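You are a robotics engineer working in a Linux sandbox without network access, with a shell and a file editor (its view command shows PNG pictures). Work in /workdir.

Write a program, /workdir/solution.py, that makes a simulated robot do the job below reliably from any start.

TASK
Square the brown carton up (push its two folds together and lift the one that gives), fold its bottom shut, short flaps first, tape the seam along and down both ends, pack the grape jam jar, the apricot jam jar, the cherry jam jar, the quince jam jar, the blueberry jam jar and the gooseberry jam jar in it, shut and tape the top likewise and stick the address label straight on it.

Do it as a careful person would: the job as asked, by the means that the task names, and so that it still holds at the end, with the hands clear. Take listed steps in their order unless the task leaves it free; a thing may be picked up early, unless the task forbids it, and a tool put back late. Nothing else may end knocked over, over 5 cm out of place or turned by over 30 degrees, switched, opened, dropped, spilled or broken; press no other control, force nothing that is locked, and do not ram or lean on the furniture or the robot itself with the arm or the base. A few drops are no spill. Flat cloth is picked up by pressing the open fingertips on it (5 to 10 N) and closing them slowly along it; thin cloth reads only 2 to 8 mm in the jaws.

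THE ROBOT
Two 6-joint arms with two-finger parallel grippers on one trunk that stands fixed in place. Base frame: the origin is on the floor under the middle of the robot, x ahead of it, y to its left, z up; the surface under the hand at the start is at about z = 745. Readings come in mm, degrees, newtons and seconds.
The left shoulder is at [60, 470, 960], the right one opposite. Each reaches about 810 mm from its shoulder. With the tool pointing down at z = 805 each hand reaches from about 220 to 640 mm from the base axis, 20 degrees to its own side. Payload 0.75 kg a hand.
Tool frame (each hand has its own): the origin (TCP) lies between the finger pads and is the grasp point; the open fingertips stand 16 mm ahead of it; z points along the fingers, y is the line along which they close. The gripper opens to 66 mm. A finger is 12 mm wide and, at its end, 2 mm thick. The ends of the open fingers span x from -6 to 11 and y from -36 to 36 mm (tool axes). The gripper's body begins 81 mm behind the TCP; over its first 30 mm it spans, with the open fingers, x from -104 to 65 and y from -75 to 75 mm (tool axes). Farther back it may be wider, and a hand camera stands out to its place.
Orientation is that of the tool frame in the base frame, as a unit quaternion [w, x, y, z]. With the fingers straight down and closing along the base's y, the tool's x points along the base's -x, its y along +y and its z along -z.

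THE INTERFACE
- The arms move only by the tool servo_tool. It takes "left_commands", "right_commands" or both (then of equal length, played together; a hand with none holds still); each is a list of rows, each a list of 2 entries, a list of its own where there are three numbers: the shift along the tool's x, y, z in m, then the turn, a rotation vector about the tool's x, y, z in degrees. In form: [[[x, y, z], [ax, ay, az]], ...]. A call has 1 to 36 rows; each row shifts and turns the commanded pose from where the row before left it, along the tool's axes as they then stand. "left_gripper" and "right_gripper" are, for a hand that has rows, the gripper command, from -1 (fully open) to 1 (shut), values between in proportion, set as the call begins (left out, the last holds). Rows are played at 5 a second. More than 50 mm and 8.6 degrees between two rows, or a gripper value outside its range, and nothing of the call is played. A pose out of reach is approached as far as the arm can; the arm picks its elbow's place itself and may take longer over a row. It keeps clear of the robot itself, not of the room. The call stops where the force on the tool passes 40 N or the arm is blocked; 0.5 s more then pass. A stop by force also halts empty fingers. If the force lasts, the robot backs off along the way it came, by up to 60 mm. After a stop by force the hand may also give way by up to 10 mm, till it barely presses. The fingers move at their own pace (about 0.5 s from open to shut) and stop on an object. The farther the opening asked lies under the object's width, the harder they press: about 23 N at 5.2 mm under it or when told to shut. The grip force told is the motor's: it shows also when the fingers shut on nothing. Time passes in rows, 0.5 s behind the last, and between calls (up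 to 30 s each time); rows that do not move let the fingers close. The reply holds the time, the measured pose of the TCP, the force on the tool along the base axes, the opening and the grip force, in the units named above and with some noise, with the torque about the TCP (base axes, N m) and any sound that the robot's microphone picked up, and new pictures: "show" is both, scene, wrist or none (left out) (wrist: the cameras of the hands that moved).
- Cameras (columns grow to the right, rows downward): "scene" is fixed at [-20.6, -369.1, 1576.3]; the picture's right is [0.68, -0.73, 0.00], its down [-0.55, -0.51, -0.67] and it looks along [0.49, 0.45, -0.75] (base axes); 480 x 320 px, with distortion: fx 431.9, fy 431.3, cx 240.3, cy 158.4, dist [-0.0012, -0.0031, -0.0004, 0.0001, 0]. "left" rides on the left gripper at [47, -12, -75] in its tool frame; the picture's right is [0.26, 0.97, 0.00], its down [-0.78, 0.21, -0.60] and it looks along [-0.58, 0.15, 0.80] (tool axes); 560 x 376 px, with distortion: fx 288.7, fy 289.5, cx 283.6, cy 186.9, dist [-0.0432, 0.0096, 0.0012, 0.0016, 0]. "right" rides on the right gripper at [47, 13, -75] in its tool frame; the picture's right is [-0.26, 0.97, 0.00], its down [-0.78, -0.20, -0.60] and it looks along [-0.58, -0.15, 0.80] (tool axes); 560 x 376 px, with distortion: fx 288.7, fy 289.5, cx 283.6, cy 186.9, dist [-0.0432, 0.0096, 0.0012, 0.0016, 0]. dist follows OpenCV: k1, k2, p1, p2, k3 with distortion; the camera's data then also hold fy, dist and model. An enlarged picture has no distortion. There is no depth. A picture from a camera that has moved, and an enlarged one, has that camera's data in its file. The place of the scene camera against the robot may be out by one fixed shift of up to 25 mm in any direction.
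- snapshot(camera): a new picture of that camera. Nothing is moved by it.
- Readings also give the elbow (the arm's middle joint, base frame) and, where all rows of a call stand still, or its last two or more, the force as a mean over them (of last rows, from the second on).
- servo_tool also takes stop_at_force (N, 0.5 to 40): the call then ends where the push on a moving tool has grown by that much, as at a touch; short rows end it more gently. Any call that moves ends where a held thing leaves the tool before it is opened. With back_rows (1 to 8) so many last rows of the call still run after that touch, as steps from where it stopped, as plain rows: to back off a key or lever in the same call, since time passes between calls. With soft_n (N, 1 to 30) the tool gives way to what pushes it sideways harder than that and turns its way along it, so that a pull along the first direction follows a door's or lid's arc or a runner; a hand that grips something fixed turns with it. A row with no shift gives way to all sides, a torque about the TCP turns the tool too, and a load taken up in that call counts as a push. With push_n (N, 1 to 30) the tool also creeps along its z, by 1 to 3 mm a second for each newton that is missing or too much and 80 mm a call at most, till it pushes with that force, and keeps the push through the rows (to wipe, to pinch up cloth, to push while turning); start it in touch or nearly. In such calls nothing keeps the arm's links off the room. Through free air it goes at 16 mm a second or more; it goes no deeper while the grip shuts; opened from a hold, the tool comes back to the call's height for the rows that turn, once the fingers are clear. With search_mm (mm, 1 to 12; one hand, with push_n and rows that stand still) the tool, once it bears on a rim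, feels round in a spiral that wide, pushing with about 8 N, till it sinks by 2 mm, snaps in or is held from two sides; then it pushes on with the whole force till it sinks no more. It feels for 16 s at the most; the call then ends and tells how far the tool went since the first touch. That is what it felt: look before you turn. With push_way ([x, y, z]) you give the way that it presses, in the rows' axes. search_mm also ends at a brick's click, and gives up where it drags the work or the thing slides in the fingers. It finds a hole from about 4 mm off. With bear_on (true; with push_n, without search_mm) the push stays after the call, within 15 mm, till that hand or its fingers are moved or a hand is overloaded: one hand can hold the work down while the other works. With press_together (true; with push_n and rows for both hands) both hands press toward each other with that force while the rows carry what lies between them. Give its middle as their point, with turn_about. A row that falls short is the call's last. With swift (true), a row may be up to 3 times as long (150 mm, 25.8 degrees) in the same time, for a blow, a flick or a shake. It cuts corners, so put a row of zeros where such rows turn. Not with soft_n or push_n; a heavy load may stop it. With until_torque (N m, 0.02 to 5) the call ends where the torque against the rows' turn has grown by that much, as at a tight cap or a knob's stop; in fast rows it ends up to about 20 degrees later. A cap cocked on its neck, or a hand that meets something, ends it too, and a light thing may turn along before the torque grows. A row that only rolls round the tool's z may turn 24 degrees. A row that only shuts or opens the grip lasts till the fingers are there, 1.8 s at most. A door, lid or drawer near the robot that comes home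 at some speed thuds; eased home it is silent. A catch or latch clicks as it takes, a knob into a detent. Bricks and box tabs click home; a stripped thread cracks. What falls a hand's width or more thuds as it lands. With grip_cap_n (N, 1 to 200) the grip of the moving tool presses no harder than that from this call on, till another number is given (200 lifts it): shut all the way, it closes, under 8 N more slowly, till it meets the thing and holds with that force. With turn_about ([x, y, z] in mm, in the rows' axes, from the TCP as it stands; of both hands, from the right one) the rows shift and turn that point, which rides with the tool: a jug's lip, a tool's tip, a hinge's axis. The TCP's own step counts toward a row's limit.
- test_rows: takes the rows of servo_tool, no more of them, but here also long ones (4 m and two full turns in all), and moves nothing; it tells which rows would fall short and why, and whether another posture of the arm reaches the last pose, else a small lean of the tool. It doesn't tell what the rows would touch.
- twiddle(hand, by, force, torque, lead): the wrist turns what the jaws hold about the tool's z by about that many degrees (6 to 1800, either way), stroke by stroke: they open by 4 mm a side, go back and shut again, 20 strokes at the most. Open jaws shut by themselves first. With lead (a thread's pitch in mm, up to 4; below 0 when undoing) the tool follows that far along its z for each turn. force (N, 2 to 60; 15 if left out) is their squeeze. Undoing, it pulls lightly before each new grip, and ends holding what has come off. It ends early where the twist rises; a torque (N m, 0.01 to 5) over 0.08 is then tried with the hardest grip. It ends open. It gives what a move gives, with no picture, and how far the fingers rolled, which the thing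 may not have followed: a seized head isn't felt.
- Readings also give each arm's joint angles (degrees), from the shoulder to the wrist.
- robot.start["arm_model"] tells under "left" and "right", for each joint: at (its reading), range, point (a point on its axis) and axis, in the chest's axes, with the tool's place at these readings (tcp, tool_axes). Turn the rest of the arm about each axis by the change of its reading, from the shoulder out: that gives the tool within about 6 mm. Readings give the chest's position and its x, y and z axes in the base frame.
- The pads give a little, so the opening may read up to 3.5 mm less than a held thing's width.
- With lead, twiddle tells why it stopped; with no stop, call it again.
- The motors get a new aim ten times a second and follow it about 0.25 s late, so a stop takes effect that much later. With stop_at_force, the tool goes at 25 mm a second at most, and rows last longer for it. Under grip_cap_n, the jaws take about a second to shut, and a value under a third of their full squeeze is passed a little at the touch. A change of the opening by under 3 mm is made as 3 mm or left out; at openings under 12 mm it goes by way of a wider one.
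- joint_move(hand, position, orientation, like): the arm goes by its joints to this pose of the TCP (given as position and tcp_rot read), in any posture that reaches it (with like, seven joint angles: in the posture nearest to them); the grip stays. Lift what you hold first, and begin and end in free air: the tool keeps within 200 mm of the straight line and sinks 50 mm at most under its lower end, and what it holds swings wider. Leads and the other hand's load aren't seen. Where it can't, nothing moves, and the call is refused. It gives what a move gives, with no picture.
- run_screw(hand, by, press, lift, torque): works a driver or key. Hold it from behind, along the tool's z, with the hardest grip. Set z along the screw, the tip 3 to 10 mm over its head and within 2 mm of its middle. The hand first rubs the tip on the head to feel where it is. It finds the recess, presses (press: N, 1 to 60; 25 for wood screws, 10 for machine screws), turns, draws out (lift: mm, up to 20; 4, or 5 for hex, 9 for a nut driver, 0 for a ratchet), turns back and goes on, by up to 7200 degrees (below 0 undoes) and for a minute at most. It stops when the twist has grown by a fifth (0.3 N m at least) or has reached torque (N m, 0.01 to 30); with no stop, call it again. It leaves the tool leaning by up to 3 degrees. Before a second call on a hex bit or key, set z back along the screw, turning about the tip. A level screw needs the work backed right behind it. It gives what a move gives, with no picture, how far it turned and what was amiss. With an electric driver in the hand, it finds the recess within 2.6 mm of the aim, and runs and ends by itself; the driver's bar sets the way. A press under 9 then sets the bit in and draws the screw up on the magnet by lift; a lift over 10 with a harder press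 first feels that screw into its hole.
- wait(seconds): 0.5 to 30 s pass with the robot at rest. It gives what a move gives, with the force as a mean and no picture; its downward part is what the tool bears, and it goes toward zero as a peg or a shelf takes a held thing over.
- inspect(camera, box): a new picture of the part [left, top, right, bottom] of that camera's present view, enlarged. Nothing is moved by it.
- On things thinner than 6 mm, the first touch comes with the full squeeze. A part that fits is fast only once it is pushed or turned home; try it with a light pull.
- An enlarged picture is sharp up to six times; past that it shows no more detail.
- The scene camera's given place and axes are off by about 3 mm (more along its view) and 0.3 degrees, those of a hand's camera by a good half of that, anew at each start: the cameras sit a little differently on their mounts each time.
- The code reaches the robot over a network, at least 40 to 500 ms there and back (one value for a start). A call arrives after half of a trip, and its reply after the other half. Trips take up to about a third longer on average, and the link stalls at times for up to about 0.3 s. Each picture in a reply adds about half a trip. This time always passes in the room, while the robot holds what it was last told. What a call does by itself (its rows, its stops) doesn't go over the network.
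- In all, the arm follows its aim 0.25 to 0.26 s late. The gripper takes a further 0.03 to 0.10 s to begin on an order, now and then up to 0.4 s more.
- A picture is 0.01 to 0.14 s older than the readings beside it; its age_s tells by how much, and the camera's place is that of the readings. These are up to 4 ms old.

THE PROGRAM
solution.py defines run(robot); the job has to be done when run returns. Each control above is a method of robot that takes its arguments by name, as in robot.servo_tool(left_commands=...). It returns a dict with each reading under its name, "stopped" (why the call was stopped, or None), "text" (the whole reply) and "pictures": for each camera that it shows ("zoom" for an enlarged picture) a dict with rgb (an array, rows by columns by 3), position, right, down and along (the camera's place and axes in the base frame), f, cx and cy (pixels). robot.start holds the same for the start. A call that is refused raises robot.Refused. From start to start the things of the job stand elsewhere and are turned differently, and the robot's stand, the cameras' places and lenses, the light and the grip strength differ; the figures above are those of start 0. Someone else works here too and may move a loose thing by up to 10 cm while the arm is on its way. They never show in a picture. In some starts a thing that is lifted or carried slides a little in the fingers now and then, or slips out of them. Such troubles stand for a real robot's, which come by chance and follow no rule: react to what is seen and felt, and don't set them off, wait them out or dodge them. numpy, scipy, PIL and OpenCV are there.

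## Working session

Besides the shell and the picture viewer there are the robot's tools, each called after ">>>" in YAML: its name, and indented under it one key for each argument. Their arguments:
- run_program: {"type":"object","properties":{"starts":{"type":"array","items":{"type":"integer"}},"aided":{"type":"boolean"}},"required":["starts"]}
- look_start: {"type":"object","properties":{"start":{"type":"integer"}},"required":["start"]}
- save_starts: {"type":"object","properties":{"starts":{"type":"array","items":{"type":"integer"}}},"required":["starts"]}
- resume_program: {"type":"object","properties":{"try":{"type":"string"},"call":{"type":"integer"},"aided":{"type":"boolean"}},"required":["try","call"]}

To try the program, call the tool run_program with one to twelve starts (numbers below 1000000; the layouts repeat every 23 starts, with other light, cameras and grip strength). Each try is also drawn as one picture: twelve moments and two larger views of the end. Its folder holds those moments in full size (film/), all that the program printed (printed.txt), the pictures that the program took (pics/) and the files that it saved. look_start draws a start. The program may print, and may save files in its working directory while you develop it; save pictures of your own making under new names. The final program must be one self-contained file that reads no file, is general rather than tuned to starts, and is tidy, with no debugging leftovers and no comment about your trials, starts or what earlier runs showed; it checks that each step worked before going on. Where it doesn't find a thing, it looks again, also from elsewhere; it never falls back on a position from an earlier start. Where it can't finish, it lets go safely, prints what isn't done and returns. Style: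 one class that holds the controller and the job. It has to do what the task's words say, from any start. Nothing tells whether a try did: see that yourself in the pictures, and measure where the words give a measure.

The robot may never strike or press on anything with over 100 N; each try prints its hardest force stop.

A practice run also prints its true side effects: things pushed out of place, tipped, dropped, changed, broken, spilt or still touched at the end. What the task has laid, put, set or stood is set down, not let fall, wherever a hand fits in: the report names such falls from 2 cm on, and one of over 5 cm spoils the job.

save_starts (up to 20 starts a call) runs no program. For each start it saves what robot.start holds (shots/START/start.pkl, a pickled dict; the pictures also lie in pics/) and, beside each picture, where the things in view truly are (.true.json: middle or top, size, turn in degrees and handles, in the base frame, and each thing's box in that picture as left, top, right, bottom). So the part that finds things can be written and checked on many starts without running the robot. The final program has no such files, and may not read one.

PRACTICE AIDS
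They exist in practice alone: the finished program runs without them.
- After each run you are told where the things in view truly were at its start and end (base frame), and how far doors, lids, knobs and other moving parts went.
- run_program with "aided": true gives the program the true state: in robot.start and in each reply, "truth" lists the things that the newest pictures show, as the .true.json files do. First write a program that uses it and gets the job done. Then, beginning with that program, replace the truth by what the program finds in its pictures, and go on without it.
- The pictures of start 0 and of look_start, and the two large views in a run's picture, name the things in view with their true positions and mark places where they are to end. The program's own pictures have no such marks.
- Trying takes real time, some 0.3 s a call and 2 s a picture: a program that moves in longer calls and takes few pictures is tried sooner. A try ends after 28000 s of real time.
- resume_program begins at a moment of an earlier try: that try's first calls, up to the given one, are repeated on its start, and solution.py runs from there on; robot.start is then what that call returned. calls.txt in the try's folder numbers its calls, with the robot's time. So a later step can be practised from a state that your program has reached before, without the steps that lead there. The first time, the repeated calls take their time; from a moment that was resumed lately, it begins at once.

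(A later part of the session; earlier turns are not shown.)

```bash
cd /workdir && sed -n 420,885p p5_job.py
```

```text
        self.go("left", left(0, 100, 5), left(90, 38))
        self.grip("left", 66)
        self.move("left", left(10, 55), left(30, 52), left(45, 48), left(60, 44), step=10)
        self.move("left", left(75, 41), left(90, 38), step=6, push=-25 * EZ)
        self.note_state()
        if abs(self.lag("left")[2]) > 8:
            raise RuntimeError("the flaps don't lie flat")
        self.move("right", right(70, 55), moved(right(60, 55), 60 * EZ - 50 * v), step=12, push=0 * EZ)
        self.find_carton(changed(self.box, upper=SHUT), changed(self.box, upper=(52, 85, 85, 85)), hands=["right"])
        if not is_shut(self.box):
            raise RuntimeError("a flap has sprung open")

    # ------------------------------------------------------------------ tape

    def holding_gun(self, place, axes, spot=np.zeros(3)):
        """The right hand's pose that has this spot of the gun at the place, and the gun's axes so."""
        point, R = seat_of(self.seat)
        return place + axes @ (point - spot), axes @ R

    def resting_gun(self, height=0, nose=0):
        """The pose that holds the gun at or above its place; with its nose up, the wrist keeps from going straight."""
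        x, y, yaw = self.places["tape gun"]
        return self.holding_gun(vec(x, y, GUN_LEVEL + height), rot(EZ, yaw) @ rot(EY, -nose))

    def taping(self, along, height, tilt, shift=0):
        """The pose that has the gun's roller so far along the seam from its middle, and so high above it."""
        M, u, _ = self.upright()
        place = M + along * u + (HINGE[0] + BOARD / 2 + height) * EZ + shift
        return self.holding_gun(place, gun_axes(rot(EZ, self.swerve) @ u, tilt), ROLLER)

    def plan_taping(self):
        """Turn the gun a little off the seam's line, if the arm can't take it round the carton otherwise."""
        def score(swerve):
            self.swerve = swerve
            return self.suits("right", [self.taping(*key) for key in TAPE_WAY], [])[0]

        swerve, value = best(sorted(range(-7, 8), key=abs), score, 0)
        self.swerve = swerve or 0
        self.note("SWERVE", swerve, round(value))
        if value < -8:
            raise RuntimeError("the carton stands out of the tape gun's reach")

    def take_gun(self):
        """Take the tape gun by its handle, and hold it ready beyond the carton's far end."""
        home, slipped = self.places["tape gun"], "tape gun" not in self.things
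        yaw = home[2]
        self.find("right", "tape gun", yaw, 80 * heading(yaw) - 30 * EZ, rises=(75, 66), distances=(320, 350))
        self.seat = GRASP
        pose = self.resting_gun()
        self.go("right", backed(pose, 70), pose)
        self.move("right", backed(pose, 35), grip=56)
        self.confirm_thing("right", "tape gun")
        self.settle("right", 1.5)
        self.move("right", pose, step=10)
        if not 14 < self.grip("right", 0) < 28:
            raise RuntimeError("the jaws missed the tape gun")
        self.things.pop("tape gun")
        self.way_back["right"] = self.put_gun
        self.bear_gun(GRASP + vec(-1, 0, 1.5))
        self.shift("right", 30 * EZ, step=6)
        self.move("right", self.resting_gun(70, 18), step=12, turn=3)
        if slipped:
            self.places["tape gun"] = home
        self.plan_taping()
        self.go("right", *[self.taping(*key) for key in TAPE_WAY])
        self.see_gun()
        if abs(self.seat - GRASP).max() > 7:
            raise RuntimeError("the tape gun has slid in the jaws")
        self.plan_taping()

    def bear_gun(self, seat):
        point, R = seat_of(seat)
        self.seat, self.load["right"] = seat, (GUN_MASS, (GUN_CENTRE - point) @ R, (skin(GUN, 30) - point) @ R)

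    def see_gun(self):
        """See how the gun sits in the jaws now."""
        seat, support = fit_seat(self.view("right"))
        self.note_seat(seat, support)
        if borne_out(support) > 0.17:
            self.bear_gun(seat)

    def put_gun(self):
        self.see_gun()
        if np.linalg.norm((self.aim("right")[0] - self.resting_gun()[0])[:2]) > 50:
            self.go("right", self.resting_gun(70, 18), self.resting_gun(25), self.resting_gun())
            self.see_gun()
        pose = self.resting_gun()
        self.move("right", self.resting_gun(25))
        self.move("right", pose, step=4)
        self.release("right")
        self.move("right", pose, pose, pose)
        self.grip("right", 56)
        self.move("right", moved(backed(pose, 60), 20 * EZ))
        self.put("tape gun", self.places["tape gun"])

    def run_tape(self):
        """Roll tape up the far wall, along the seam and down the near wall, and cut it there."""
        (M, u, v), (point, R) = self.upright(), seat_of(self.seat)
        spot, shift = (ROLLER - point) @ R, np.zeros(3)

        def roll(*keys, step=6, push=None):
            self.move("right", *[self.taping(*key, shift) for key in keys], step=step, turn=3, about=spot,
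                      push=None if push is None else push[0] * u + push[1] * EZ)
            self.note_roller(M + 50.25 * EZ + shift, u)

        self.heard = ""
        for press in (7, 9, 11):
            roll((135, 25, -19), (135, -40, -19), step=15, push=(0, 0))
            roll((121, -40, -19), (116, -40, -19), step=3)
            shift += self.bear("right", -press * u, spot)
            roll((116, -10, -19), step=5)
            roll((116, 4, -19), (109, 16, -19), step=4, push=(-1, 0))
            if "rip" in self.heard:
                break
            self.note("NO RIP")
        roll((92, 17, -19), (92, 12, -19), step=4, push=(0, 0))
        shift += self.bear("right", -12 * EZ, spot)
        roll((50, 12, -19), step=8)
        self.hold_aside(M, u, v)
        roll((-40, 12, -25), (-95, 12, -40), step=10)
        roll((-108, 12, -45), step=4, push=(-2, -8))
        roll((-122, 8, -48), (-126, -4, -51), step=4, push=(0, 0))
        roll((-122, -14, -55), (-116, -14, -55), step=2)
        shift += self.bear("right", 6 * u, spot, 6)
        roll((-116, -40, -55), step=4)
        for farther in (0, 2, 4):
            roll((-115, -42 - farther, -48), (farther / 2 - 114, -42 - farther, farther - 36))
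            if "snap" in self.heard:
                break
            self.note("NO SNAP")
        roll((-126, -38, -36), push=(0, 0))
        roll((-136, -10, -36), (-140, 30, -30))
        self.note("heard", self.heard)
        self.shift("left", 60 * EZ, push=0 * EZ)
        roll((-100, 55, -28), (0, 55, -25), (135, 50, -19), step=20)

    def hold_aside(self, M, u, v):
        """The left hand leaves the seam and holds the carton down beside it."""
        def pressing(roll, height):
            return tips_at(M + 52 * v - 15 * u + (HINGE[0] + 5 + height) * EZ, frame(slant(-v, 45), y=roll * u))

        side = self.plan("left", pressing, [(1,), (-1,)], [(50,), (0,)])
        self.move("left", *[moved(self.aim("left"), by) for by in (15 * EZ, 60 * EZ - 30 * u + 60 * v)],
                  step=12, push=0 * EZ)
        self.go("left", side(50), side(0))
        self.move("left", side(0), step=8)
        self.move("left", side(-1), side(-1), push=-25 * EZ)

    def taped(self):
        """Look at the shut carton from both ends: does tape run along the seam and down them?"""
        M, u, v = self.upright()
        top, seams, walls = M + (HINGE[0] + BOARD / 2) * EZ, [], []

        def covered(points):
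            pixels = project(view, points[:, None] + vec(-50, -42, 42, 50, -10, 0, 10)[:, None] * v)
            yellow = sample(likeness(view, "card"), pixels)[..., 3]
            return np.median(yellow[:, 4:], 1) - np.median(yellow[:, :4], 1) > 0.15

        for hand in HANDS:
            end = SIDE[hand] * u
            view = self.look(hand, top + 80 * end, yaw_of(-end) - 30 * SIDE[hand], (45, 55), (280, 240))
            self.park(hand)
            seams.append(covered(top + np.arange(-88, 89, 8)[:, None] * u))
            walls.append(covered(top + (LONG + BOARD) * end - np.arange(10, 31, 5)[:, None] * EZ).mean())
            self.note_views("taped", [view])
        self.note("  tape", np.any(seams, 0).mean(), walls)
        return np.any(seams, 0).mean() > 0.9 and min(walls) > 0.7

    def close_end(self, empty):
        """Shut the upper flaps and tape them; a strip that falls short gets another over it, up to three."""
        while not (self.strips[empty] and is_shut(self.box) and self.taped()):
            self.find_carton(self.box, *[changed(self.box, upper=SPRUNG)] * bool(is_shut(self.box)))
            if self.strips[empty] >= 3:
                if not is_shut(self.box):
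                    raise RuntimeError("the tape doesn't hold the flaps")
                print("The tape may fall short of an end.")
                return
            self.centre(not empty)
            self.shut_flaps(empty)
            self.mark("shut%d" % empty)
            self.tape_end(empty)

    def tape_end(self, empty):
        self.seat = GRASP
        self.plan_taping()
        self.persist(self.take_gun, partial(self.let_go, "right"))
        self.run_tape()
        self.strips[empty] += 1
        self.put_gun()
        self.find_carton()

    # ------------------------------------------------------------------ turning over

    def righting(self, lying):
        """A hand and its poses that stand the carton from its side on its shut end, and how well they suit."""
        end, walls = self.at_work(lying), plates(lying)[:4]

        def score(option):
            poses = carrying(lying, end, 5, 2, 0, *option[1:])
            return min(self.suits(option[0], poses, width=50)[0], self.suits(option[0], poses[:2], walls, 50)[0] + 10)

        option, value = best(product(HANDS, (30, 15, 0, -15, -30), (30, 22), (1, -1)), score)
        self.note("righting", option, round(value))
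        return option and (option[0], carrying(lying, end, 5, 2, 0, *option[1:]), end), value

    def tip_over(self):
        """Lift the carton by its end walls near an upper edge, and lay it on its side as it swings round."""
        M, _, v = self.upright()
        yaw, corner = self.box[2], M - 56 * v + 34 * EZ

        def lying(x, y, turned):
            return carton(x, y, turned, 90, 180 - self.box[4], lower=SHUT)

        def keys(x, y, turned):
            end, across = vec(x, y, TABLE + 129.5) + 34 * heading(turned + 90), heading(turned + 90)
            return [(corner + 40 * EZ, yaw, -25, 15), (corner, yaw, -25, 8), (corner, yaw, -25, 0),
                    (corner + 25 * EZ, yaw, -25, 0), (end - 80 * across + 80 * EZ, turned, -25, 0)] + [
                (end - 80 * (1 - t) * across + 80 * (1 - t**1.6) * EZ, turned, 15 - 25 * t, 0)
                for t in np.linspace(0, 1, 7)] + [(end, turned, -10, 4), (end + 50 * EZ, turned, -20, 20)]

        def planned(*place):
            return {hand: self.choose(hand, partial(tipping, hand), [(1,), (-1,)], keys(*place)) for hand in HANDS}

        def score(place):
            value = gaps(outline(lying(*place)), self.fixed()).min()
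            if value > 0:
                value = min(value, *[found[1] for found in planned(*place).values()])
            return min(value, self.righting(lying(*place))[1]) if value > 0 else value - 20

        places = sorted(product((380, 365, 395, 350), range(-55, 86, 20), (-60, -50, -70, -80)),
                        key=lambda place: abs(place[0] - 380) + abs(place[1] - M[1] - 5) + 2 * abs(place[2] + 60))
        place, value = best(places, score, enough=6)
        self.note("TIP", place, round(value))
        self.clasp({hand: found[0] for hand, found in planned(*place).items()}, keys(*place),
                   [(3, 4, 6), (4, 5, 10), (5, 12, 10)])
        self.find_carton(lying(*place), self.box)

    def turn_over(self):
        """From whatever state the carton has got to, stand it on its taped end."""
        if self.box[3] < 45 and not is_shut(self.box, lower=True):
            self.centre()
            self.tip_over()
        if self.box[3] > 45:
            found, value = self.righting(self.box)
            if value < -8:
                raise RuntimeError("no hand reaches the lying carton's flap")
            self.carry(*found)
        if self.box[3] > 45 or not is_shut(self.box, lower=True):
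            raise RuntimeError("the carton hasn't turned over")

    # ------------------------------------------------------------------ packing

    def spread_flaps(self):
        """Bend the short flaps outward, to make room for the hand."""
        self.upright()

        def rolling(flap, farthest, lean, roll, share, back=0):
            return backed(pinching(self.box, flap, -share * farthest, 29, 0, lean, roll), back)

        hands = {hand: self.plan(hand, partial(rolling, 2 - SIDE[hand]), product((55, 45), (0, -15, 15, -30, 30, -45), (1, -1)),
                                 [(0, 60), (0,), (0.5,), (1,), (0.55, 50)]) for hand in HANDS}
        self.go_both(hands, [(0, 60), (1,)])
        self.confirm()
        self.move_both(hands, (0,), grip=44)
        self.move_both(hands, (0,), (0,), (0,), grip=0)
        self.move_both(hands, *zip(np.linspace(0.1, 1, 10)), pushes=dict.fromkeys(HANDS, -3 * EZ))
        self.move_both(hands, *zip(np.linspace(0.9, 0.55, 5)), pushes=dict.fromkeys(HANDS, 0 * EZ))
        self.move_both(hands, (0.55,), (0.55,), grip=30)
        self.move_both(hands, (0.55, 55))
        self.find_carton(changed(self.box, upper=(0, -27, 0, -27)))

    def pack(self, name):
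        """Lift a jar from where it stands, and stand it in its place in the carton."""
        along, across = SLOTS[JARS.index(name)]
        self.centre(name != JARS[0])
        if min(self.box[6], self.box[8]) > -15:
            self.spread_flaps()
        self.find("left", name, yaw_of(self.places[name] - self.arm["left"][1]))
        others = self.fixed(name)

        def lid(height=0):
            M, u, v = self.upright()
            place = M + np.interp(height, (80, 170), (62 * along, 31 * along - 31)) * u + 31 * across * v
            return vec(*place[:2], TABLE + (7.5 if along else 3.5) + JAR_HEIGHT + height)

        def in_carton(pitch, lean, height):
            _, u, v = self.upright()
            return tips_at(lid(height) - 14 * EZ, rot(u, lean * across) @ rot(v, -pitch) @ frame(-EZ, x=-across * v))

        def at_jar(pitch, lean, turn, height):
            inward = (self.arm["left"][1] - self.places[name]) * (1, 1, 0)
            inward *= np.interp(height, (80, 170), (0, max(0, 1 - 520 / np.linalg.norm(inward))))
            return tips_at(self.places[name] + inward + (height - 14) * EZ, rot(EZ, turn) @ in_carton(pitch, lean, 0)[1])

        def poses(*option):
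            return [*[at_jar(*option, height) for height in (45, 0, 80, 170)],
                    *[in_carton(*option[:2], height) for height in (170, 80, 0)]]

        if np.linalg.norm(self.places[name] - lid()) > 14:
            options = product((11 * along, 11 * along + 5), (10, 16, 21), sorted(range(-170, 181, 10), key=abs))
            option, value = best(options, lambda option: self.suits("left", poses(*option), others)[0], 5)
            self.note("PACK", option, round(value))
            if value < -8:
                raise RuntimeError(f"the left hand has no room to pack the {name} jam jar")
            jar, slot = partial(at_jar, *option), partial(in_carton, *option[:2])
            self.go("left", *poses(*option))
            self.places[name] = self.confirm_thing("left", name)
            self.move("left", jar(20))
            self.settle("left")
            self.move("left", jar(0), step=8)
            if not 40 < self.grip("left", 0) < 56:
                raise RuntimeError(f"the jaws missed the {name} jam jar")
            self.load["left"] = 0.15, vec(0, 0, 30), NO_LOAD[2]
            self.way_back["left"] = partial(self.retrace, "left", poses(*option)[1:])
            self.move("left", jar(20), step=8)
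            self.move("left", jar(80), jar(170), slot(170), step=30)
            self.box = self.confirm("right")
            self.move("left", slot(80))
            self.settle("left")
            self.move("left", slot(15), step=12)
            self.move("left", slot(-2), step=4)
            self.release("left")
            self.put(name, lid())
            self.grip("left", 57)
            self.move("left", slot(80), slot(105), step=15)
            self.note_jars()
            self.confirm_thing("left", name)
            self.move("left", slot(150), step=15)
        self.things.pop(name)

    # ------------------------------------------------------------------ label

    def stick_label(self):
        """Peel the label off its feeder, lay it along the carton's top and wipe it down."""
        M, u, v = self.upright()
        self.find("right", "label", self.places["label"][2] + 20, rises=(70, 60), distances=(260, 300))
        middle, way = vec(*self.places["label"][:2], LABEL_LEVEL), heading(self.places["label"][2])

        def taking(turn, roll, along, height):
            R = frame(slant(rot(EZ, turn) @ way, 65), x=roll * np.cross(EZ, way))
            return tips_at(middle + (along - LABEL_LENGTH / 2) * way + height * EZ, R)

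        def laying(turn, roll, along, height):
            R = rot(v, 5) @ rot(EZ, yaw_of(u) - yaw_of(way)) @ taking(turn, roll, 0, 0)[1]
            return tips_at(self.on_label(along, height), R)

        def wiping(lean, turn, roll, along, height):
            return tips_at(self.on_label(along, height + 2), frame(slant(rot(EZ, turn) @ -v, lean), y=roll * v))

        def score(option):
            poses = [taking(*option, *key) for key in ((-40, 15), (13, 0), (25, 95))]
            return min(self.suits("right", poses, self.fixed("label") + plates(self.box), 30)[0],
                       self.suits("right", [laying(*option, -18, 110), laying(*option, -85, 30)], width=30)[0])

        option, value = best(product((30, 15, 0, 45, -15, 60), (1, -1)), score)
        self.note("LABEL", option, round(value))
        take, lay = partial(taking, *option), partial(laying, *option)
        wipe = self.plan("left", wiping, product((30, 20, 10), (0, 20, -20, 40), (1, -1)),
                         [(50, 110), (45, 0), (-50, 0)], width=0)
        self.go("right", take(-40, 15), take(13, 0), take(25, 95))
        self.move("right", take(-15, 3), step=10, grip=26)
        self.confirm_thing("right", "label")
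        self.settle("right")
        self.move("right", take(13, 0), step=6)
        self.grip("right", 0)
        self.move("right", take(13, 15), take(16, 35), take(22, 60), take(25, 95), step=5)
        self.way_back["right"] = partial(self.retrace, "right", [take(13, 0), take(16, 35), take(25, 95)])
        self.box = self.confirm("left")
        self.go("left", wipe(50, 110), wipe(45, 0), wipe(-50, 0))
        self.go("right", lay(-18, 110), lay(-41, 24))
        self.move("right", lay(-18, 80))
        self.release("right")
        self.move("right", *[lay(*key) for key in ((-18, 62), (-27, 50), (-36, 36), (-41, 24))], step=5)
        self.move("left", wipe(45, 12), grip=0)
        self.move("left", wipe(45, -1), step=4, push=-8 * EZ)
        self.move("left", wipe(10, -1), step=8)
        self.grip("right", 14)
        self.move("right", lay(-55, 22), lay(-85, 35), step=5)
        self.shift("right", 60 * EZ - 80 * EY)
        self.move("left", wipe(-50, -1), step=8)
        self.shift("left", 100 * EZ, push=0 * EZ)

    def on_label(self, along, height):
        """A point over the line on the carton's top along which the label is to lie."""
        M, u, v = self.upright()
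        return M + along * u - 25 * v + (HINGE[0] + BOARD / 2 + height) * EZ

    def labelled(self):
        """Does the label lie on the carton's top?"""
        middle = self.on_label(0, 0)
        place, support = locate([self.view(hand) for hand in HANDS], "white", partial(label_shape, height=middle[2]),
                                vec(*middle[:2], self.box[2]), (10, 10, 6), 48, range(-30, 31, 6))
        self.note_label(place, support)
        if borne_out(support) > 0.4 and abs(place[2] - self.box[2]) > 10:
            print("The label lies askew.")
        return borne_out(support) > 0.4

    def label(self):
        if not self.labelled():
            self.stick_label()
            self.find_carton()
            if not self.labelled():
                raise RuntimeError("the label isn't on the carton")

    # ------------------------------------------------------------------ the job

    def retrace(self, hand, poses):
        """Bring what the hand holds back along the way that it came."""
        poses = line(poses[0], poses, 10)
        here = np.argmin([np.linalg.norm(p - self.aim(hand)[0]) for p, _ in poses])
        self.move(hand, *poses[here::-1], push=0 * EZ)

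    def let_go(self, *hands):
        """Put back what the hands hold, open them, and draw them off the work."""
        for hand in hands or HANDS:
            if hand in self.way_back:
                with suppress(RuntimeError):
                    self.shift(hand, 15 * EZ, push=0 * EZ)
                self.way_back[hand]()
                self.release(hand)
            self.grip(hand, self.last[hand + "_gripper_width"] + 25, push=0 * EZ)
            ways = [moved(backed(self.aim(hand), back), up * EZ) for back, up in ((45, 25), (0, 50), (35, 0))]
            way, value = best(ways, lambda way: self.suits(hand, [self.aim(hand), way], [], q=self.q[hand])[0], 0)
            if value > -10:
                self.move(hand, way, step=12)

    def recover(self):
        self.let_go()
        if "unseen" not in self.things:
            self.find_carton()

    def persist(self, step, recover, tries=5):
        """Do a step; after trouble, recover and try it again."""
        for attempt in range(tries):
            try:
                if attempt:
                    recover()
                return step()
            except (RuntimeError, self.robot.Refused) as trouble:
                print("Trouble:", trouble)
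                self.note_trouble(trouble)
        raise RuntimeError("it failed too often")

    def steps(self):
        return [("finding the things", self.find_things),
                ("squaring the carton up", self.set_up),
                ("shutting and taping its bottom", partial(self.close_end, True)),
                ("turning it over", self.turn_over),
                *[(f"packing the {name} jam jar", partial(self.pack, name)) for name in JARS],
                ("shutting and taping its top", partial(self.close_end, False)),
                ("sticking the label on", self.label)]

    def work(self):
        steps = self.steps()
        with suppress(RuntimeError):
            while steps:
                self.persist(steps[0][1], self.recover)
                steps.pop(0)
        for ending in [self.let_go] * bool(steps) + [partial(self.park, hand) for hand in HANDS]:
            with suppress(RuntimeError, self.robot.Refused):
                ending()
        print("Not done: " + "; ".join(name for name, _ in steps) if steps else "The parcel is done.")


def run(robot):
    Packer(robot).work()
```

```bash
cd /workdir && cat p2_img.py p2b_fit.py
```

```text
# ---------------------------------------------------------------------- pictures

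def project(view, points):
    """Pixels of base-frame points in a view; points behind the camera land far outside."""
    X = (np.asarray(points, float) - view["C"]) @ view["R"]
    z = np.maximum(X[..., 2], 1e-3)
    x, y = np.clip(X[..., 0] / z, -2, 2), np.clip(X[..., 1] / z, -2, 2)
    k1, k2, p1, p2, _ = view["dist"]
    r2 = x * x + y * y
    g = 1 + k1 * r2 + k2 * r2 * r2
    return np.stack([view["cx"] + view["f"] * (x * g + 2 * p1 * x * y + p2 * (r2 + 2 * x * x)),
                     view["cy"] + view["fy"] * (y * g + p1 * (r2 + 2 * y * y) + 2 * p2 * x * y)], -1)


def sample(image, pixels, nearest=False):
    """The image's values at an array of pixels; zero outside."""
    u = np.asarray(pixels, np.float32)
    if not u.size:
        return np.zeros(u.shape[:-1] + image.shape[2:])
    flat = u if u.ndim == 3 else u.reshape(1, -1, 2)
    out = cv2.remap(image, flat[..., 0], flat[..., 1], cv2.INTER_NEAREST if nearest else cv2.INTER_LINEAR)
    return out.reshape(u.shape[:-1] + image.shape[2:])


def clear_of_fingers(rgb):
    """Mask of a hand's picture without the large black shapes at its lower rim."""
    level = cv2.GaussianBlur(rgb.max(2), (0, 0), 1.5)
    dark = (level < 0.27 * np.percentile(level, 85)).astype(np.uint8)
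    _, parts = cv2.connectedComponents(cv2.morphologyEx(dark, cv2.MORPH_OPEN, np.ones((5, 5))))
    rim = np.r_[parts[-1], parts[110:, 0], parts[110:, -1]]
    return cv2.erode(1 - np.isin(parts, rim[rim > 0]).astype(np.uint8), np.ones((7, 7)), borderValue=0)


def camera_pose(view, errors):
    """Where a hand's camera truly is, given the errors of the joints' zeros, of its seat and of the pedestal."""
    p, R = fk(arm_at(view["hand"], errors[12:]), view["q"] + errors[:6])
    place, axes = view["in_tool"]
    return p + R @ (place + errors[6:9]), R @ rot(errors[9:12]) @ axes


def table_features(view):
    """SIFT features of the view laid flat on the table: places, rays and descriptors."""
    cell, height = 1.25, TABLE + 5

    def laid(low, high, pitch):
        x, y = np.meshgrid(np.arange(low[0], high[0], pitch), np.arange(low[1], high[1], pitch))
        plane = np.stack([x, y, np.full(x.shape, height)], -1)
        pixels, near = project(view, plane), np.linalg.norm(plane - view["C"], axis=-1) < 2 * (view["C"][2] - TABLE)
        return plane, pixels, sample(cv2.erode(view["clear"], np.ones((7, 7))), pixels, nearest=True) * near

    plane, _, mask = laid((170, -750), (900, 750), 10)
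    if mask.sum() < 50:
        return None
    plane, pixels, mask = laid(plane[mask > 0].min(0), plane[mask > 0].max(0), cell)
    flat = sample(cv2.cvtColor(view["rgb"], cv2.COLOR_RGB2GRAY), pixels)
    sift = cv2.SIFT_create(contrastThreshold=0.01, edgeThreshold=12)
    keys = {(round(k.pt[0]), round(k.pt[1])): k for k in sift.detect(flat, mask) if k.size > 3}
    for key in keys.values():
        key.angle = 0
    keys, descriptors = sift.compute(flat, list(keys.values()))
    if len(keys) < 10:
        return None
    places = plane[0, 0] + cell * np.array([(*k.pt, 0) for k in keys])
    return places, (places - view["C"]) @ view["R"], np.sqrt(descriptors / descriptors.sum(1, keepdims=True))


def matched_rays(one, other):
    """Pairs of rays to the same marks on the table, from the features of two views."""
    distance = np.sqrt(np.maximum(2 - 2 * one[2] @ other[2].T, 0))
    distance[np.linalg.norm(one[0][:, None] - other[0], axis=2) > 95] = 2
    nearest, two = distance.argmin(1), np.partition(distance, 1, axis=1)
    mutual = distance.argmin(0)[nearest] == np.arange(len(nearest))
    i = np.flatnonzero(mutual & (two[:, 0] < np.minimum(0.85 * two[:, 1], 0.55)))
    if len(i) >= 10:
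        _, inliers = cv2.findHomography(one[0][i, :2], other[0][nearest[i], :2], cv2.RANSAC, 2.5)
        if inliers is not None and inliers.sum() >= 10:
            i = i[inliers[:, 0] > 0][:80]
            return np.stack([one[1][i], other[1][nearest[i]]], 1)
    return np.zeros((0, 2, 3))


def common_marks(views):
    """For each mark that two views share: the numbers of those views, and their rays to it."""
    features = [(k, found) for k, found in enumerate(map(table_features, views)) if found]
    matches = [((a, b), matched_rays(one, other)) for a, one in features for b, other in features if b < a]
    pairs = np.array([pair for pair, rays in matches for _ in rays])
    if len(pairs) < 200:
        raise RuntimeError("the table shows too few marks")
    return pairs, np.concatenate([rays for _, rays in matches])


# ---------------------------------------------------------------------- colours

def log_colours(rgb):
    """Log brightness, and the log ratios of red to green and of green to blue."""
    r, g, b = np.log(cv2.GaussianBlur(rgb.astype(np.float32), (0, 0), 0.7) + 6).transpose(2, 0, 1)
    return np.stack([(r + g) / 2, r - g, g - b], -1)


def table_tint(views):
    """By how much a camera's colour ratios on the table differ from those of its wood in white light."""
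    x, y = np.meshgrid(np.arange(280, 600, 8), np.arange(-600, 600, 8))
    plane, seen = np.stack([x, y, np.full_like(x, TABLE)], -1), []
    for view in views:
        pixels = project(view, plane)
        seen.append(sample(log_colours(view["rgb"]), pixels)[sample(view["clear"], pixels, nearest=True) > 0, 1:])
    red, yellow = np.concatenate(seen).T
    red, excess = red[red > 0.13], (yellow - red)[red > 0.13]
    wood = excess < np.percentile(excess, 20)
    for _ in range(6):
        wood = abs(excess - np.median(excess[wood])) < 0.05
    return np.median(red[wood]) + vec(0, np.median(excess[wood])) - WOOD


def likeness(view, colour):
    """How much each pixel looks like the named colour (0 to 1), and then its log colours; the view keeps the last."""
    if view.get("colour") != colour:
        light, red, yellow = (log_colours(view["rgb"]) - np.float32([0, *view["tint"]])).transpose(2, 0, 1)
        depth = np.hypot(red, yellow)
        if colour == "card":
            tests = (yellow - 0.92 * red - 0.1) / 0.09, (red - 0.04) / 0.05, light - 2.6
        elif colour == "white":
            tests = (0.22 - depth) / 0.1, (light - np.percentile(light, 85) + 0.45) / 0.3
        else:
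            hue, width, least = HUES[colour]
            tests = 2 - 2 * abs(wrap(np.degrees(np.arctan2(yellow, red)) - hue)) / width, (depth - least) / 0.15, light - 3
        image = np.stack([np.prod(np.clip(tests, 0, 1), 0), light, red, yellow], -1).astype(np.float32)
        view.update(colour=colour, likeness=image)
    return view["likeness"]


# ---------------------------------------------------------------------- fitting sheets to pictures
# A sheet is a block whose faces look along its y. A shape makes sheets of a row of numbers: x, y, yaw and more.

def level(middle, yaw, length, width, thickness=0.1):
    return middle, rot(EZ, yaw) @ rot(EX, 90), vec(length, thickness, width) / 2


def disc(middle, radius, thickness):
    return [level(middle, yaw, 2 * radius, 0.27 * radius, thickness) for yaw in range(0, 180, 15)]


def lid_shape(x):
    return disc(x - 5 * EZ, JAR_RADIUS - 1, 10)


def gun_shape(x):
    middle, axes = vec(*x[:2], GUN_LEVEL), rot(EZ, x[2])
    return [level(middle + 5 * axes[:, 0], x[2], 134, 22, 20), *disc(middle + axes @ ROLL + 26 * EZ, 38, 0.1)]


def label_shape(x, height=LABEL_LEVEL):
    return [level(vec(*x[:2], height), x[2], LABEL_LENGTH, LABEL_WIDTH)]


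def board_shape(x):
    return [level(vec(*x[:2], TABLE + 5), x[2], 270, 180, 10)]


def leaflet_shape(x):
    return [block((-210, 0, 0), (210, 2, 282), vec(*x[:2], TABLE), rot(EZ, x[2] - 90) @ rot(EX, -20))]


LOOKS = {"tape gun": ("red", gun_shape), "label": ("white", label_shape), "board": ("card", board_shape),
         "leaflet": ("white", leaflet_shape), **{name: (name, lid_shape) for name in JARS}}


def first_hits(origin, ways, blocks):
    """For rays along unit ways: the number of the first block met (-1 for none), and how far off it is."""
    middles, axes, halves = map(np.array, zip(*blocks))
    start = np.einsum("bj,bjk->bk", origin - middles, axes)
    step = 1 / (np.einsum("nj,bjk->nbk", ways, axes, optimize=True) + 1e-9)
    near, far = (-start * step - halves * abs(step)).max(2), (-start * step + halves * abs(step)).min(2)
    distance = np.where((near < far) & (near > 0), near, 9999)
    return np.where(distance.min(1) < 9999, distance.argmin(1), -1), distance.min(1)


@cache
def rim_of(length, width):
    """Points round a rectangle of these half sizes in the plane of x and z, and the outward ways there."""
    def spaced(half):
        return np.linspace(-half, half, 2 * max(1, round(half / 6)) + 1)[1::2]

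    return np.array([(a * length, 0, t, a, 0, 0) for a in (-1, 1) for t in spaced(width)]
                    + [(t, 0, a * width, 0, 0, a) for a in (-1, 1) for t in spaced(length)])


def rims(sheets):
    """Points round the sheets: the number of each one's sheet, its place and its outward way."""
    parts = [(k, middle, axes, rim_of(half[0], half[2])) for k, (middle, axes, half) in enumerate(sheets)]
    return (np.concatenate([[k] * len(rim) for k, _, _, rim in parts]),
            np.concatenate([middle + rim[:, :3] @ axes.T for _, middle, axes, rim in parts]),
            np.concatenate([rim[:, 3:] @ axes.T for _, _, axes, rim in parts]))


def seen_edges(origin, sheets, others=()):
    """The rim points that show as edges from a place: their numbers, places and ways across, and which are outline."""
    owner, points, outward = rims(sheets)
    _, axes, halves = map(np.array, zip(*sheets))
    normals, rays = axes[owner, :, 1], points - origin
    distance = np.linalg.norm(rays, axis=1, keepdims=True)
    across = np.cross(rays, np.cross(outward, normals))
    across *= (np.sign((across * outward).sum(1)) / np.linalg.norm(across, axis=1))[:, None]
    points = points + across * (halves[owner, 1] * abs((across * normals).sum(1)))[:, None]
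    front, depth = first_hits(origin, (points - across - origin) / distance, [*sheets, *others])
    behind, beyond = first_hits(origin, (points + 3 * across - origin) / distance, sheets)
    flush = (behind >= 0) & (abs(beyond - distance[:, 0]) < 25) & (abs((axes[behind, :, 1] * normals).sum(1)) > 0.96)
    i = np.flatnonzero(((front == owner) | (depth > distance[:, 0] - 8)) & ~flush)
    return i, points[i], across[i], behind[i] < 0


def edge_offsets(view, colour, points, across, outline, reach):
    """Each point's pixel, mm per pixel across its edge, how far that way the picture has an edge, and how clear."""
    pixels = project(view, points)
    normal = project(view, points + across) - pixels
    scale = np.linalg.norm(normal, axis=1, keepdims=True)
    normal, steps = normal / scale, np.arange(-16, 17) * np.maximum(0.7, reach * scale / 7)
    lines = pixels[:, None] + steps[..., None] * normal[:, None]
    profile = sum(sample(likeness(view, colour), lines + t * normal[:, None, ::-1] * (1, -1)) for t in range(-4, 5, 2)) / 5
    drop = 0.4 * (profile[:, :-4] - profile[:, 4:]) + 0.6 * (profile[:, 1:-3] - profile[:, 3:-1])
    contrast, steps = np.tanh(np.linalg.norm(drop[..., 1:], axis=-1) / 0.3), steps[:, 2:-2]
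    strength = np.where(outline[:, None], 0.7 * drop[..., 0] + 0.3 * contrast, 0.7 * contrast).clip(0)
    weights = (strength * np.exp(-0.5 * (steps / (reach * scale + 0.7)) ** 2)) ** 6 + 1e-30
    weights *= abs(np.arange(steps.shape[1]) - weights.argmax(1)[:, None]) <= 2
    weights /= weights.sum(1, keepdims=True)
    return pixels, normal / scale, (weights * steps).sum(1) / scale[:, 0], (weights * strength).sum(1)


def fit(views, colour, shape, start, spread, others=(), reaches=(10, 7, 5, 4, 3, 2, 2)):
    """Move the shape's numbers, by about their spread at most, till its edges lie on those in the views.

    Gives the numbers, and for each edge point in sight how well the pictures bear it out (0 to 1).
    """
    x, free, support = vec(*start), np.flatnonzero(spread), []
    for reach in reaches:
        sheets, support = shape(x), []
        moves = np.array([rims(shape(x + 0.1 * np.eye(len(x))[k]))[1] for k in free]) / 0.1 - rims(sheets)[1] / 0.1
        stiffness = vec(*spread)[free] ** -2
        H, pull = np.diag(stiffness), (start - x)[free] * stiffness
        for view in views:
            found = seen_edges(view["C"], sheets, [*others, *view["arm"]])
            clear = sample(view["clear"], project(view, found[1]), nearest=True) > 0
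            if clear.any():
                i, points, across, outline = (part[clear] for part in found)
                pixels, normal, offset, strength = edge_offsets(view, colour, points, across, outline, reach)
                J = ((project(view, points + moves[:, i]) - pixels) * normal).sum(2)
                weight = 0.3 * strength**2 / (reach**2 / 2 + offset**2)
                H, pull = H + J * weight @ J.T, pull + J @ (weight * offset)
                foreign = sample(likeness(view, colour), project(view, points - 5 * across))[:, 0] < 0.15
                support += list(np.where(foreign & outline & (colour == "card"), -0.3,
                                         np.minimum(strength / 0.45, 1) * np.exp(-(offset / 3.5) ** 2)))
        x[free] += np.linalg.solve(H, pull)
    return x, np.array(support)


def merit(support):
    """How much speaks for a fit, less what speaks against it."""
    return (support - 0.35).sum()


def likeliest(fits, lead=0):
    """The fit with the most merit, given the first one's lead."""
    return fits[np.argmax([merit(support) + lead * (k == 0) for k, (_, support) in enumerate(fits)])]


def borne_out(support):
    return support.sum() / (len(support) + 3)


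def search(views, colour, shape, guess, span, turns, taken, pitch=8):
    """The three likeliest starts for a fit, from a sweep of the shape's outline over turns and places not taken."""
    grid = np.mgrid[-span:span + 1:pitch, -span:span + 1:pitch, :1].reshape(3, -1).T
    for place in taken:
        grid = grid[np.linalg.norm(grid[:, :2] + guess[:2] - place[:2], axis=1) > 40]
    images = [np.where(view["clear"], likeness(view, colour)[..., 0] + 1, -99).astype(np.float32) for view in views]
    found = []
    for turn in turns:
        x, total = guess + turn * np.eye(len(guess))[2], -1e-6 * (grid**2).sum(1)
        sheets = shape(x)
        for view, image in zip(views, images):
            _, points, across, outline = seen_edges(view["C"], sheets)
            inside, outside = (sample(image, project(view, grid[:, None] + (points + side * pitch * across)[outline]), True)
                               for side in (-0.7, 0.7))
            total += np.where(np.minimum(inside, outside) > 0, inside - outside, 0).sum(1)
        x[:2] += grid[total.argmax(), :2]
        found.append((total.max(), x))
    return [x for _, x in sorted(found, key=lambda pair: -pair[0])[:3]]


def locate(views, colour, shape, guess, spread, span, turns=(0,), others=(), lead=None, taken=()):
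    """The best fit of the shape within the span and the turns of the guess, which itself counts if it has a lead."""
    starts = [guess] * bool(lead) + search(views, colour, shape, guess, span, turns, taken)
    return likeliest([fit(views, colour, shape, start, spread, others) for start in starts], lead or 0)


def carton_spread(state):
    """How far each of the carton's numbers may be off; the flaps of a flat or shut one stay as they are."""
    return CARTON_SPREAD * ((np.arange(13) < 5) | (state[4] > 15 and not is_shut(state)))


def fit_carton(views, guesses, others, span=110, turns=(0, -8, 8, -16, 16)):
    """The carton's state that suits the views best, near one of the guesses or with another skew and other flaps."""
    def from_(start):
        return fit(views, "card", plates, start, carton_spread(start), others)

    def scan(k, values):
        one = np.arange(13) == k
        trials = [fit(views, "card", plates, np.where(one, value, found[0]), one * 12, others, (7, 4, 2)) for value in values]
        return likeliest([found, from_(likeliest(trials)[0])], 5)

    found = likeliest([locate(views, "card", plates, guess, carton_spread(guess), span, turns, others, 3)
                       for guess in guesses], 12)
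    found = scan(4, range(5, 140, 15))
    if carton_spread(found[0])[5]:
        for k in range(5, 9):
            found = scan(k, range(-30, 106, 15))
    for jolt in np.random.default_rng(0).normal(0, 0.35, (8, 13)) * CARTON_SPREAD * (np.arange(13) < 5):
        found = likeliest([found, from_(found[0] + jolt)], 2)
    return from_(plainest(found[0]))


def slots_in(views, flat):
    """How much darker than the card beside them the places are where the flat's upper side should have its slots."""
    middle, u, v = ground(flat)
    across, along = np.arange(-11, 12) + SHORT - LONG, np.arange(58, 110, 4)
    depths = []
    for view, side in product(views, (-1, 1)):
        pixels = project(view, middle + 2 * BOARD * EZ + across[:, None, None] * u + side * along[:, None] * v)
        if sample(view["clear"], pixels, nearest=True).all():
            light = sample(likeness(view, "card"), pixels)[..., 1].mean(1)
            depths.append((np.minimum(light[:-8], light[8:]) - light[4:-4]).max())
    return np.mean(depths or 0)


def seat_of(x):
    """The point of the gun at the TCP and the tool's axes, in the gun's frame, from that point's x and z and the pitch."""
    return vec(x[0], 0, x[1]), down(0, -x[2])


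def fit_seat(view):
    """How the gun sits in the jaws: roughly by the red patch that its handle makes, then by the handle's edges.

    The handle is so near the camera that it is fitted at five times its size.
    """
    def patch(x):
        point, R = seat_of(x)
        points = 5 * (edges - point) @ R
        rays = (points - near["C"]) @ near["R"]
        hull = cv2.convexHull(project(near, points[abs(rays[:, :2]).max(1) < 1.9 * rays[:, 2]]).astype(np.int32))
        return redness[cv2.fillConvexPoly(np.zeros(redness.shape, np.uint8), hull, 1) > 0].sum()

    def handle(x):
        point, R = seat_of(x)
        return [(5 * (middle - point) @ R, R.T @ axes, 5 * half)
                for middle, axes, half in (level(vec(20, 0, 17), 0, 98, 13), block((-29, 10.9, -13), (67, 11, 12)))]

    (p, R), colours = view["tool"], likeness(view, "red")
    near = {**view, "C": 5 * (view["C"] - p) @ R, "R": R.T @ view["R"], "arm": []}
    edges = np.array([(x, a * y, b * z) for x, a, b, (y, z) in product(range(-65, 70, 2), (-1, 1), (-1, 1), ((11, 12), (6, 17)))])
    redness = (colours[..., 2] - colours[..., 3] > np.maximum(0.25, 14 * np.exp(-colours[..., 1]))) - 0.3
    rough = max((vec(47, z, pitch) for z in (-9, -7, -5) for pitch in np.arange(-25, 52, 1.5)), key=patch)
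    return fit([near], "red", handle, rough, (3, 2, 2), reaches=(12, 10, 7, 5, 3, 2))
```

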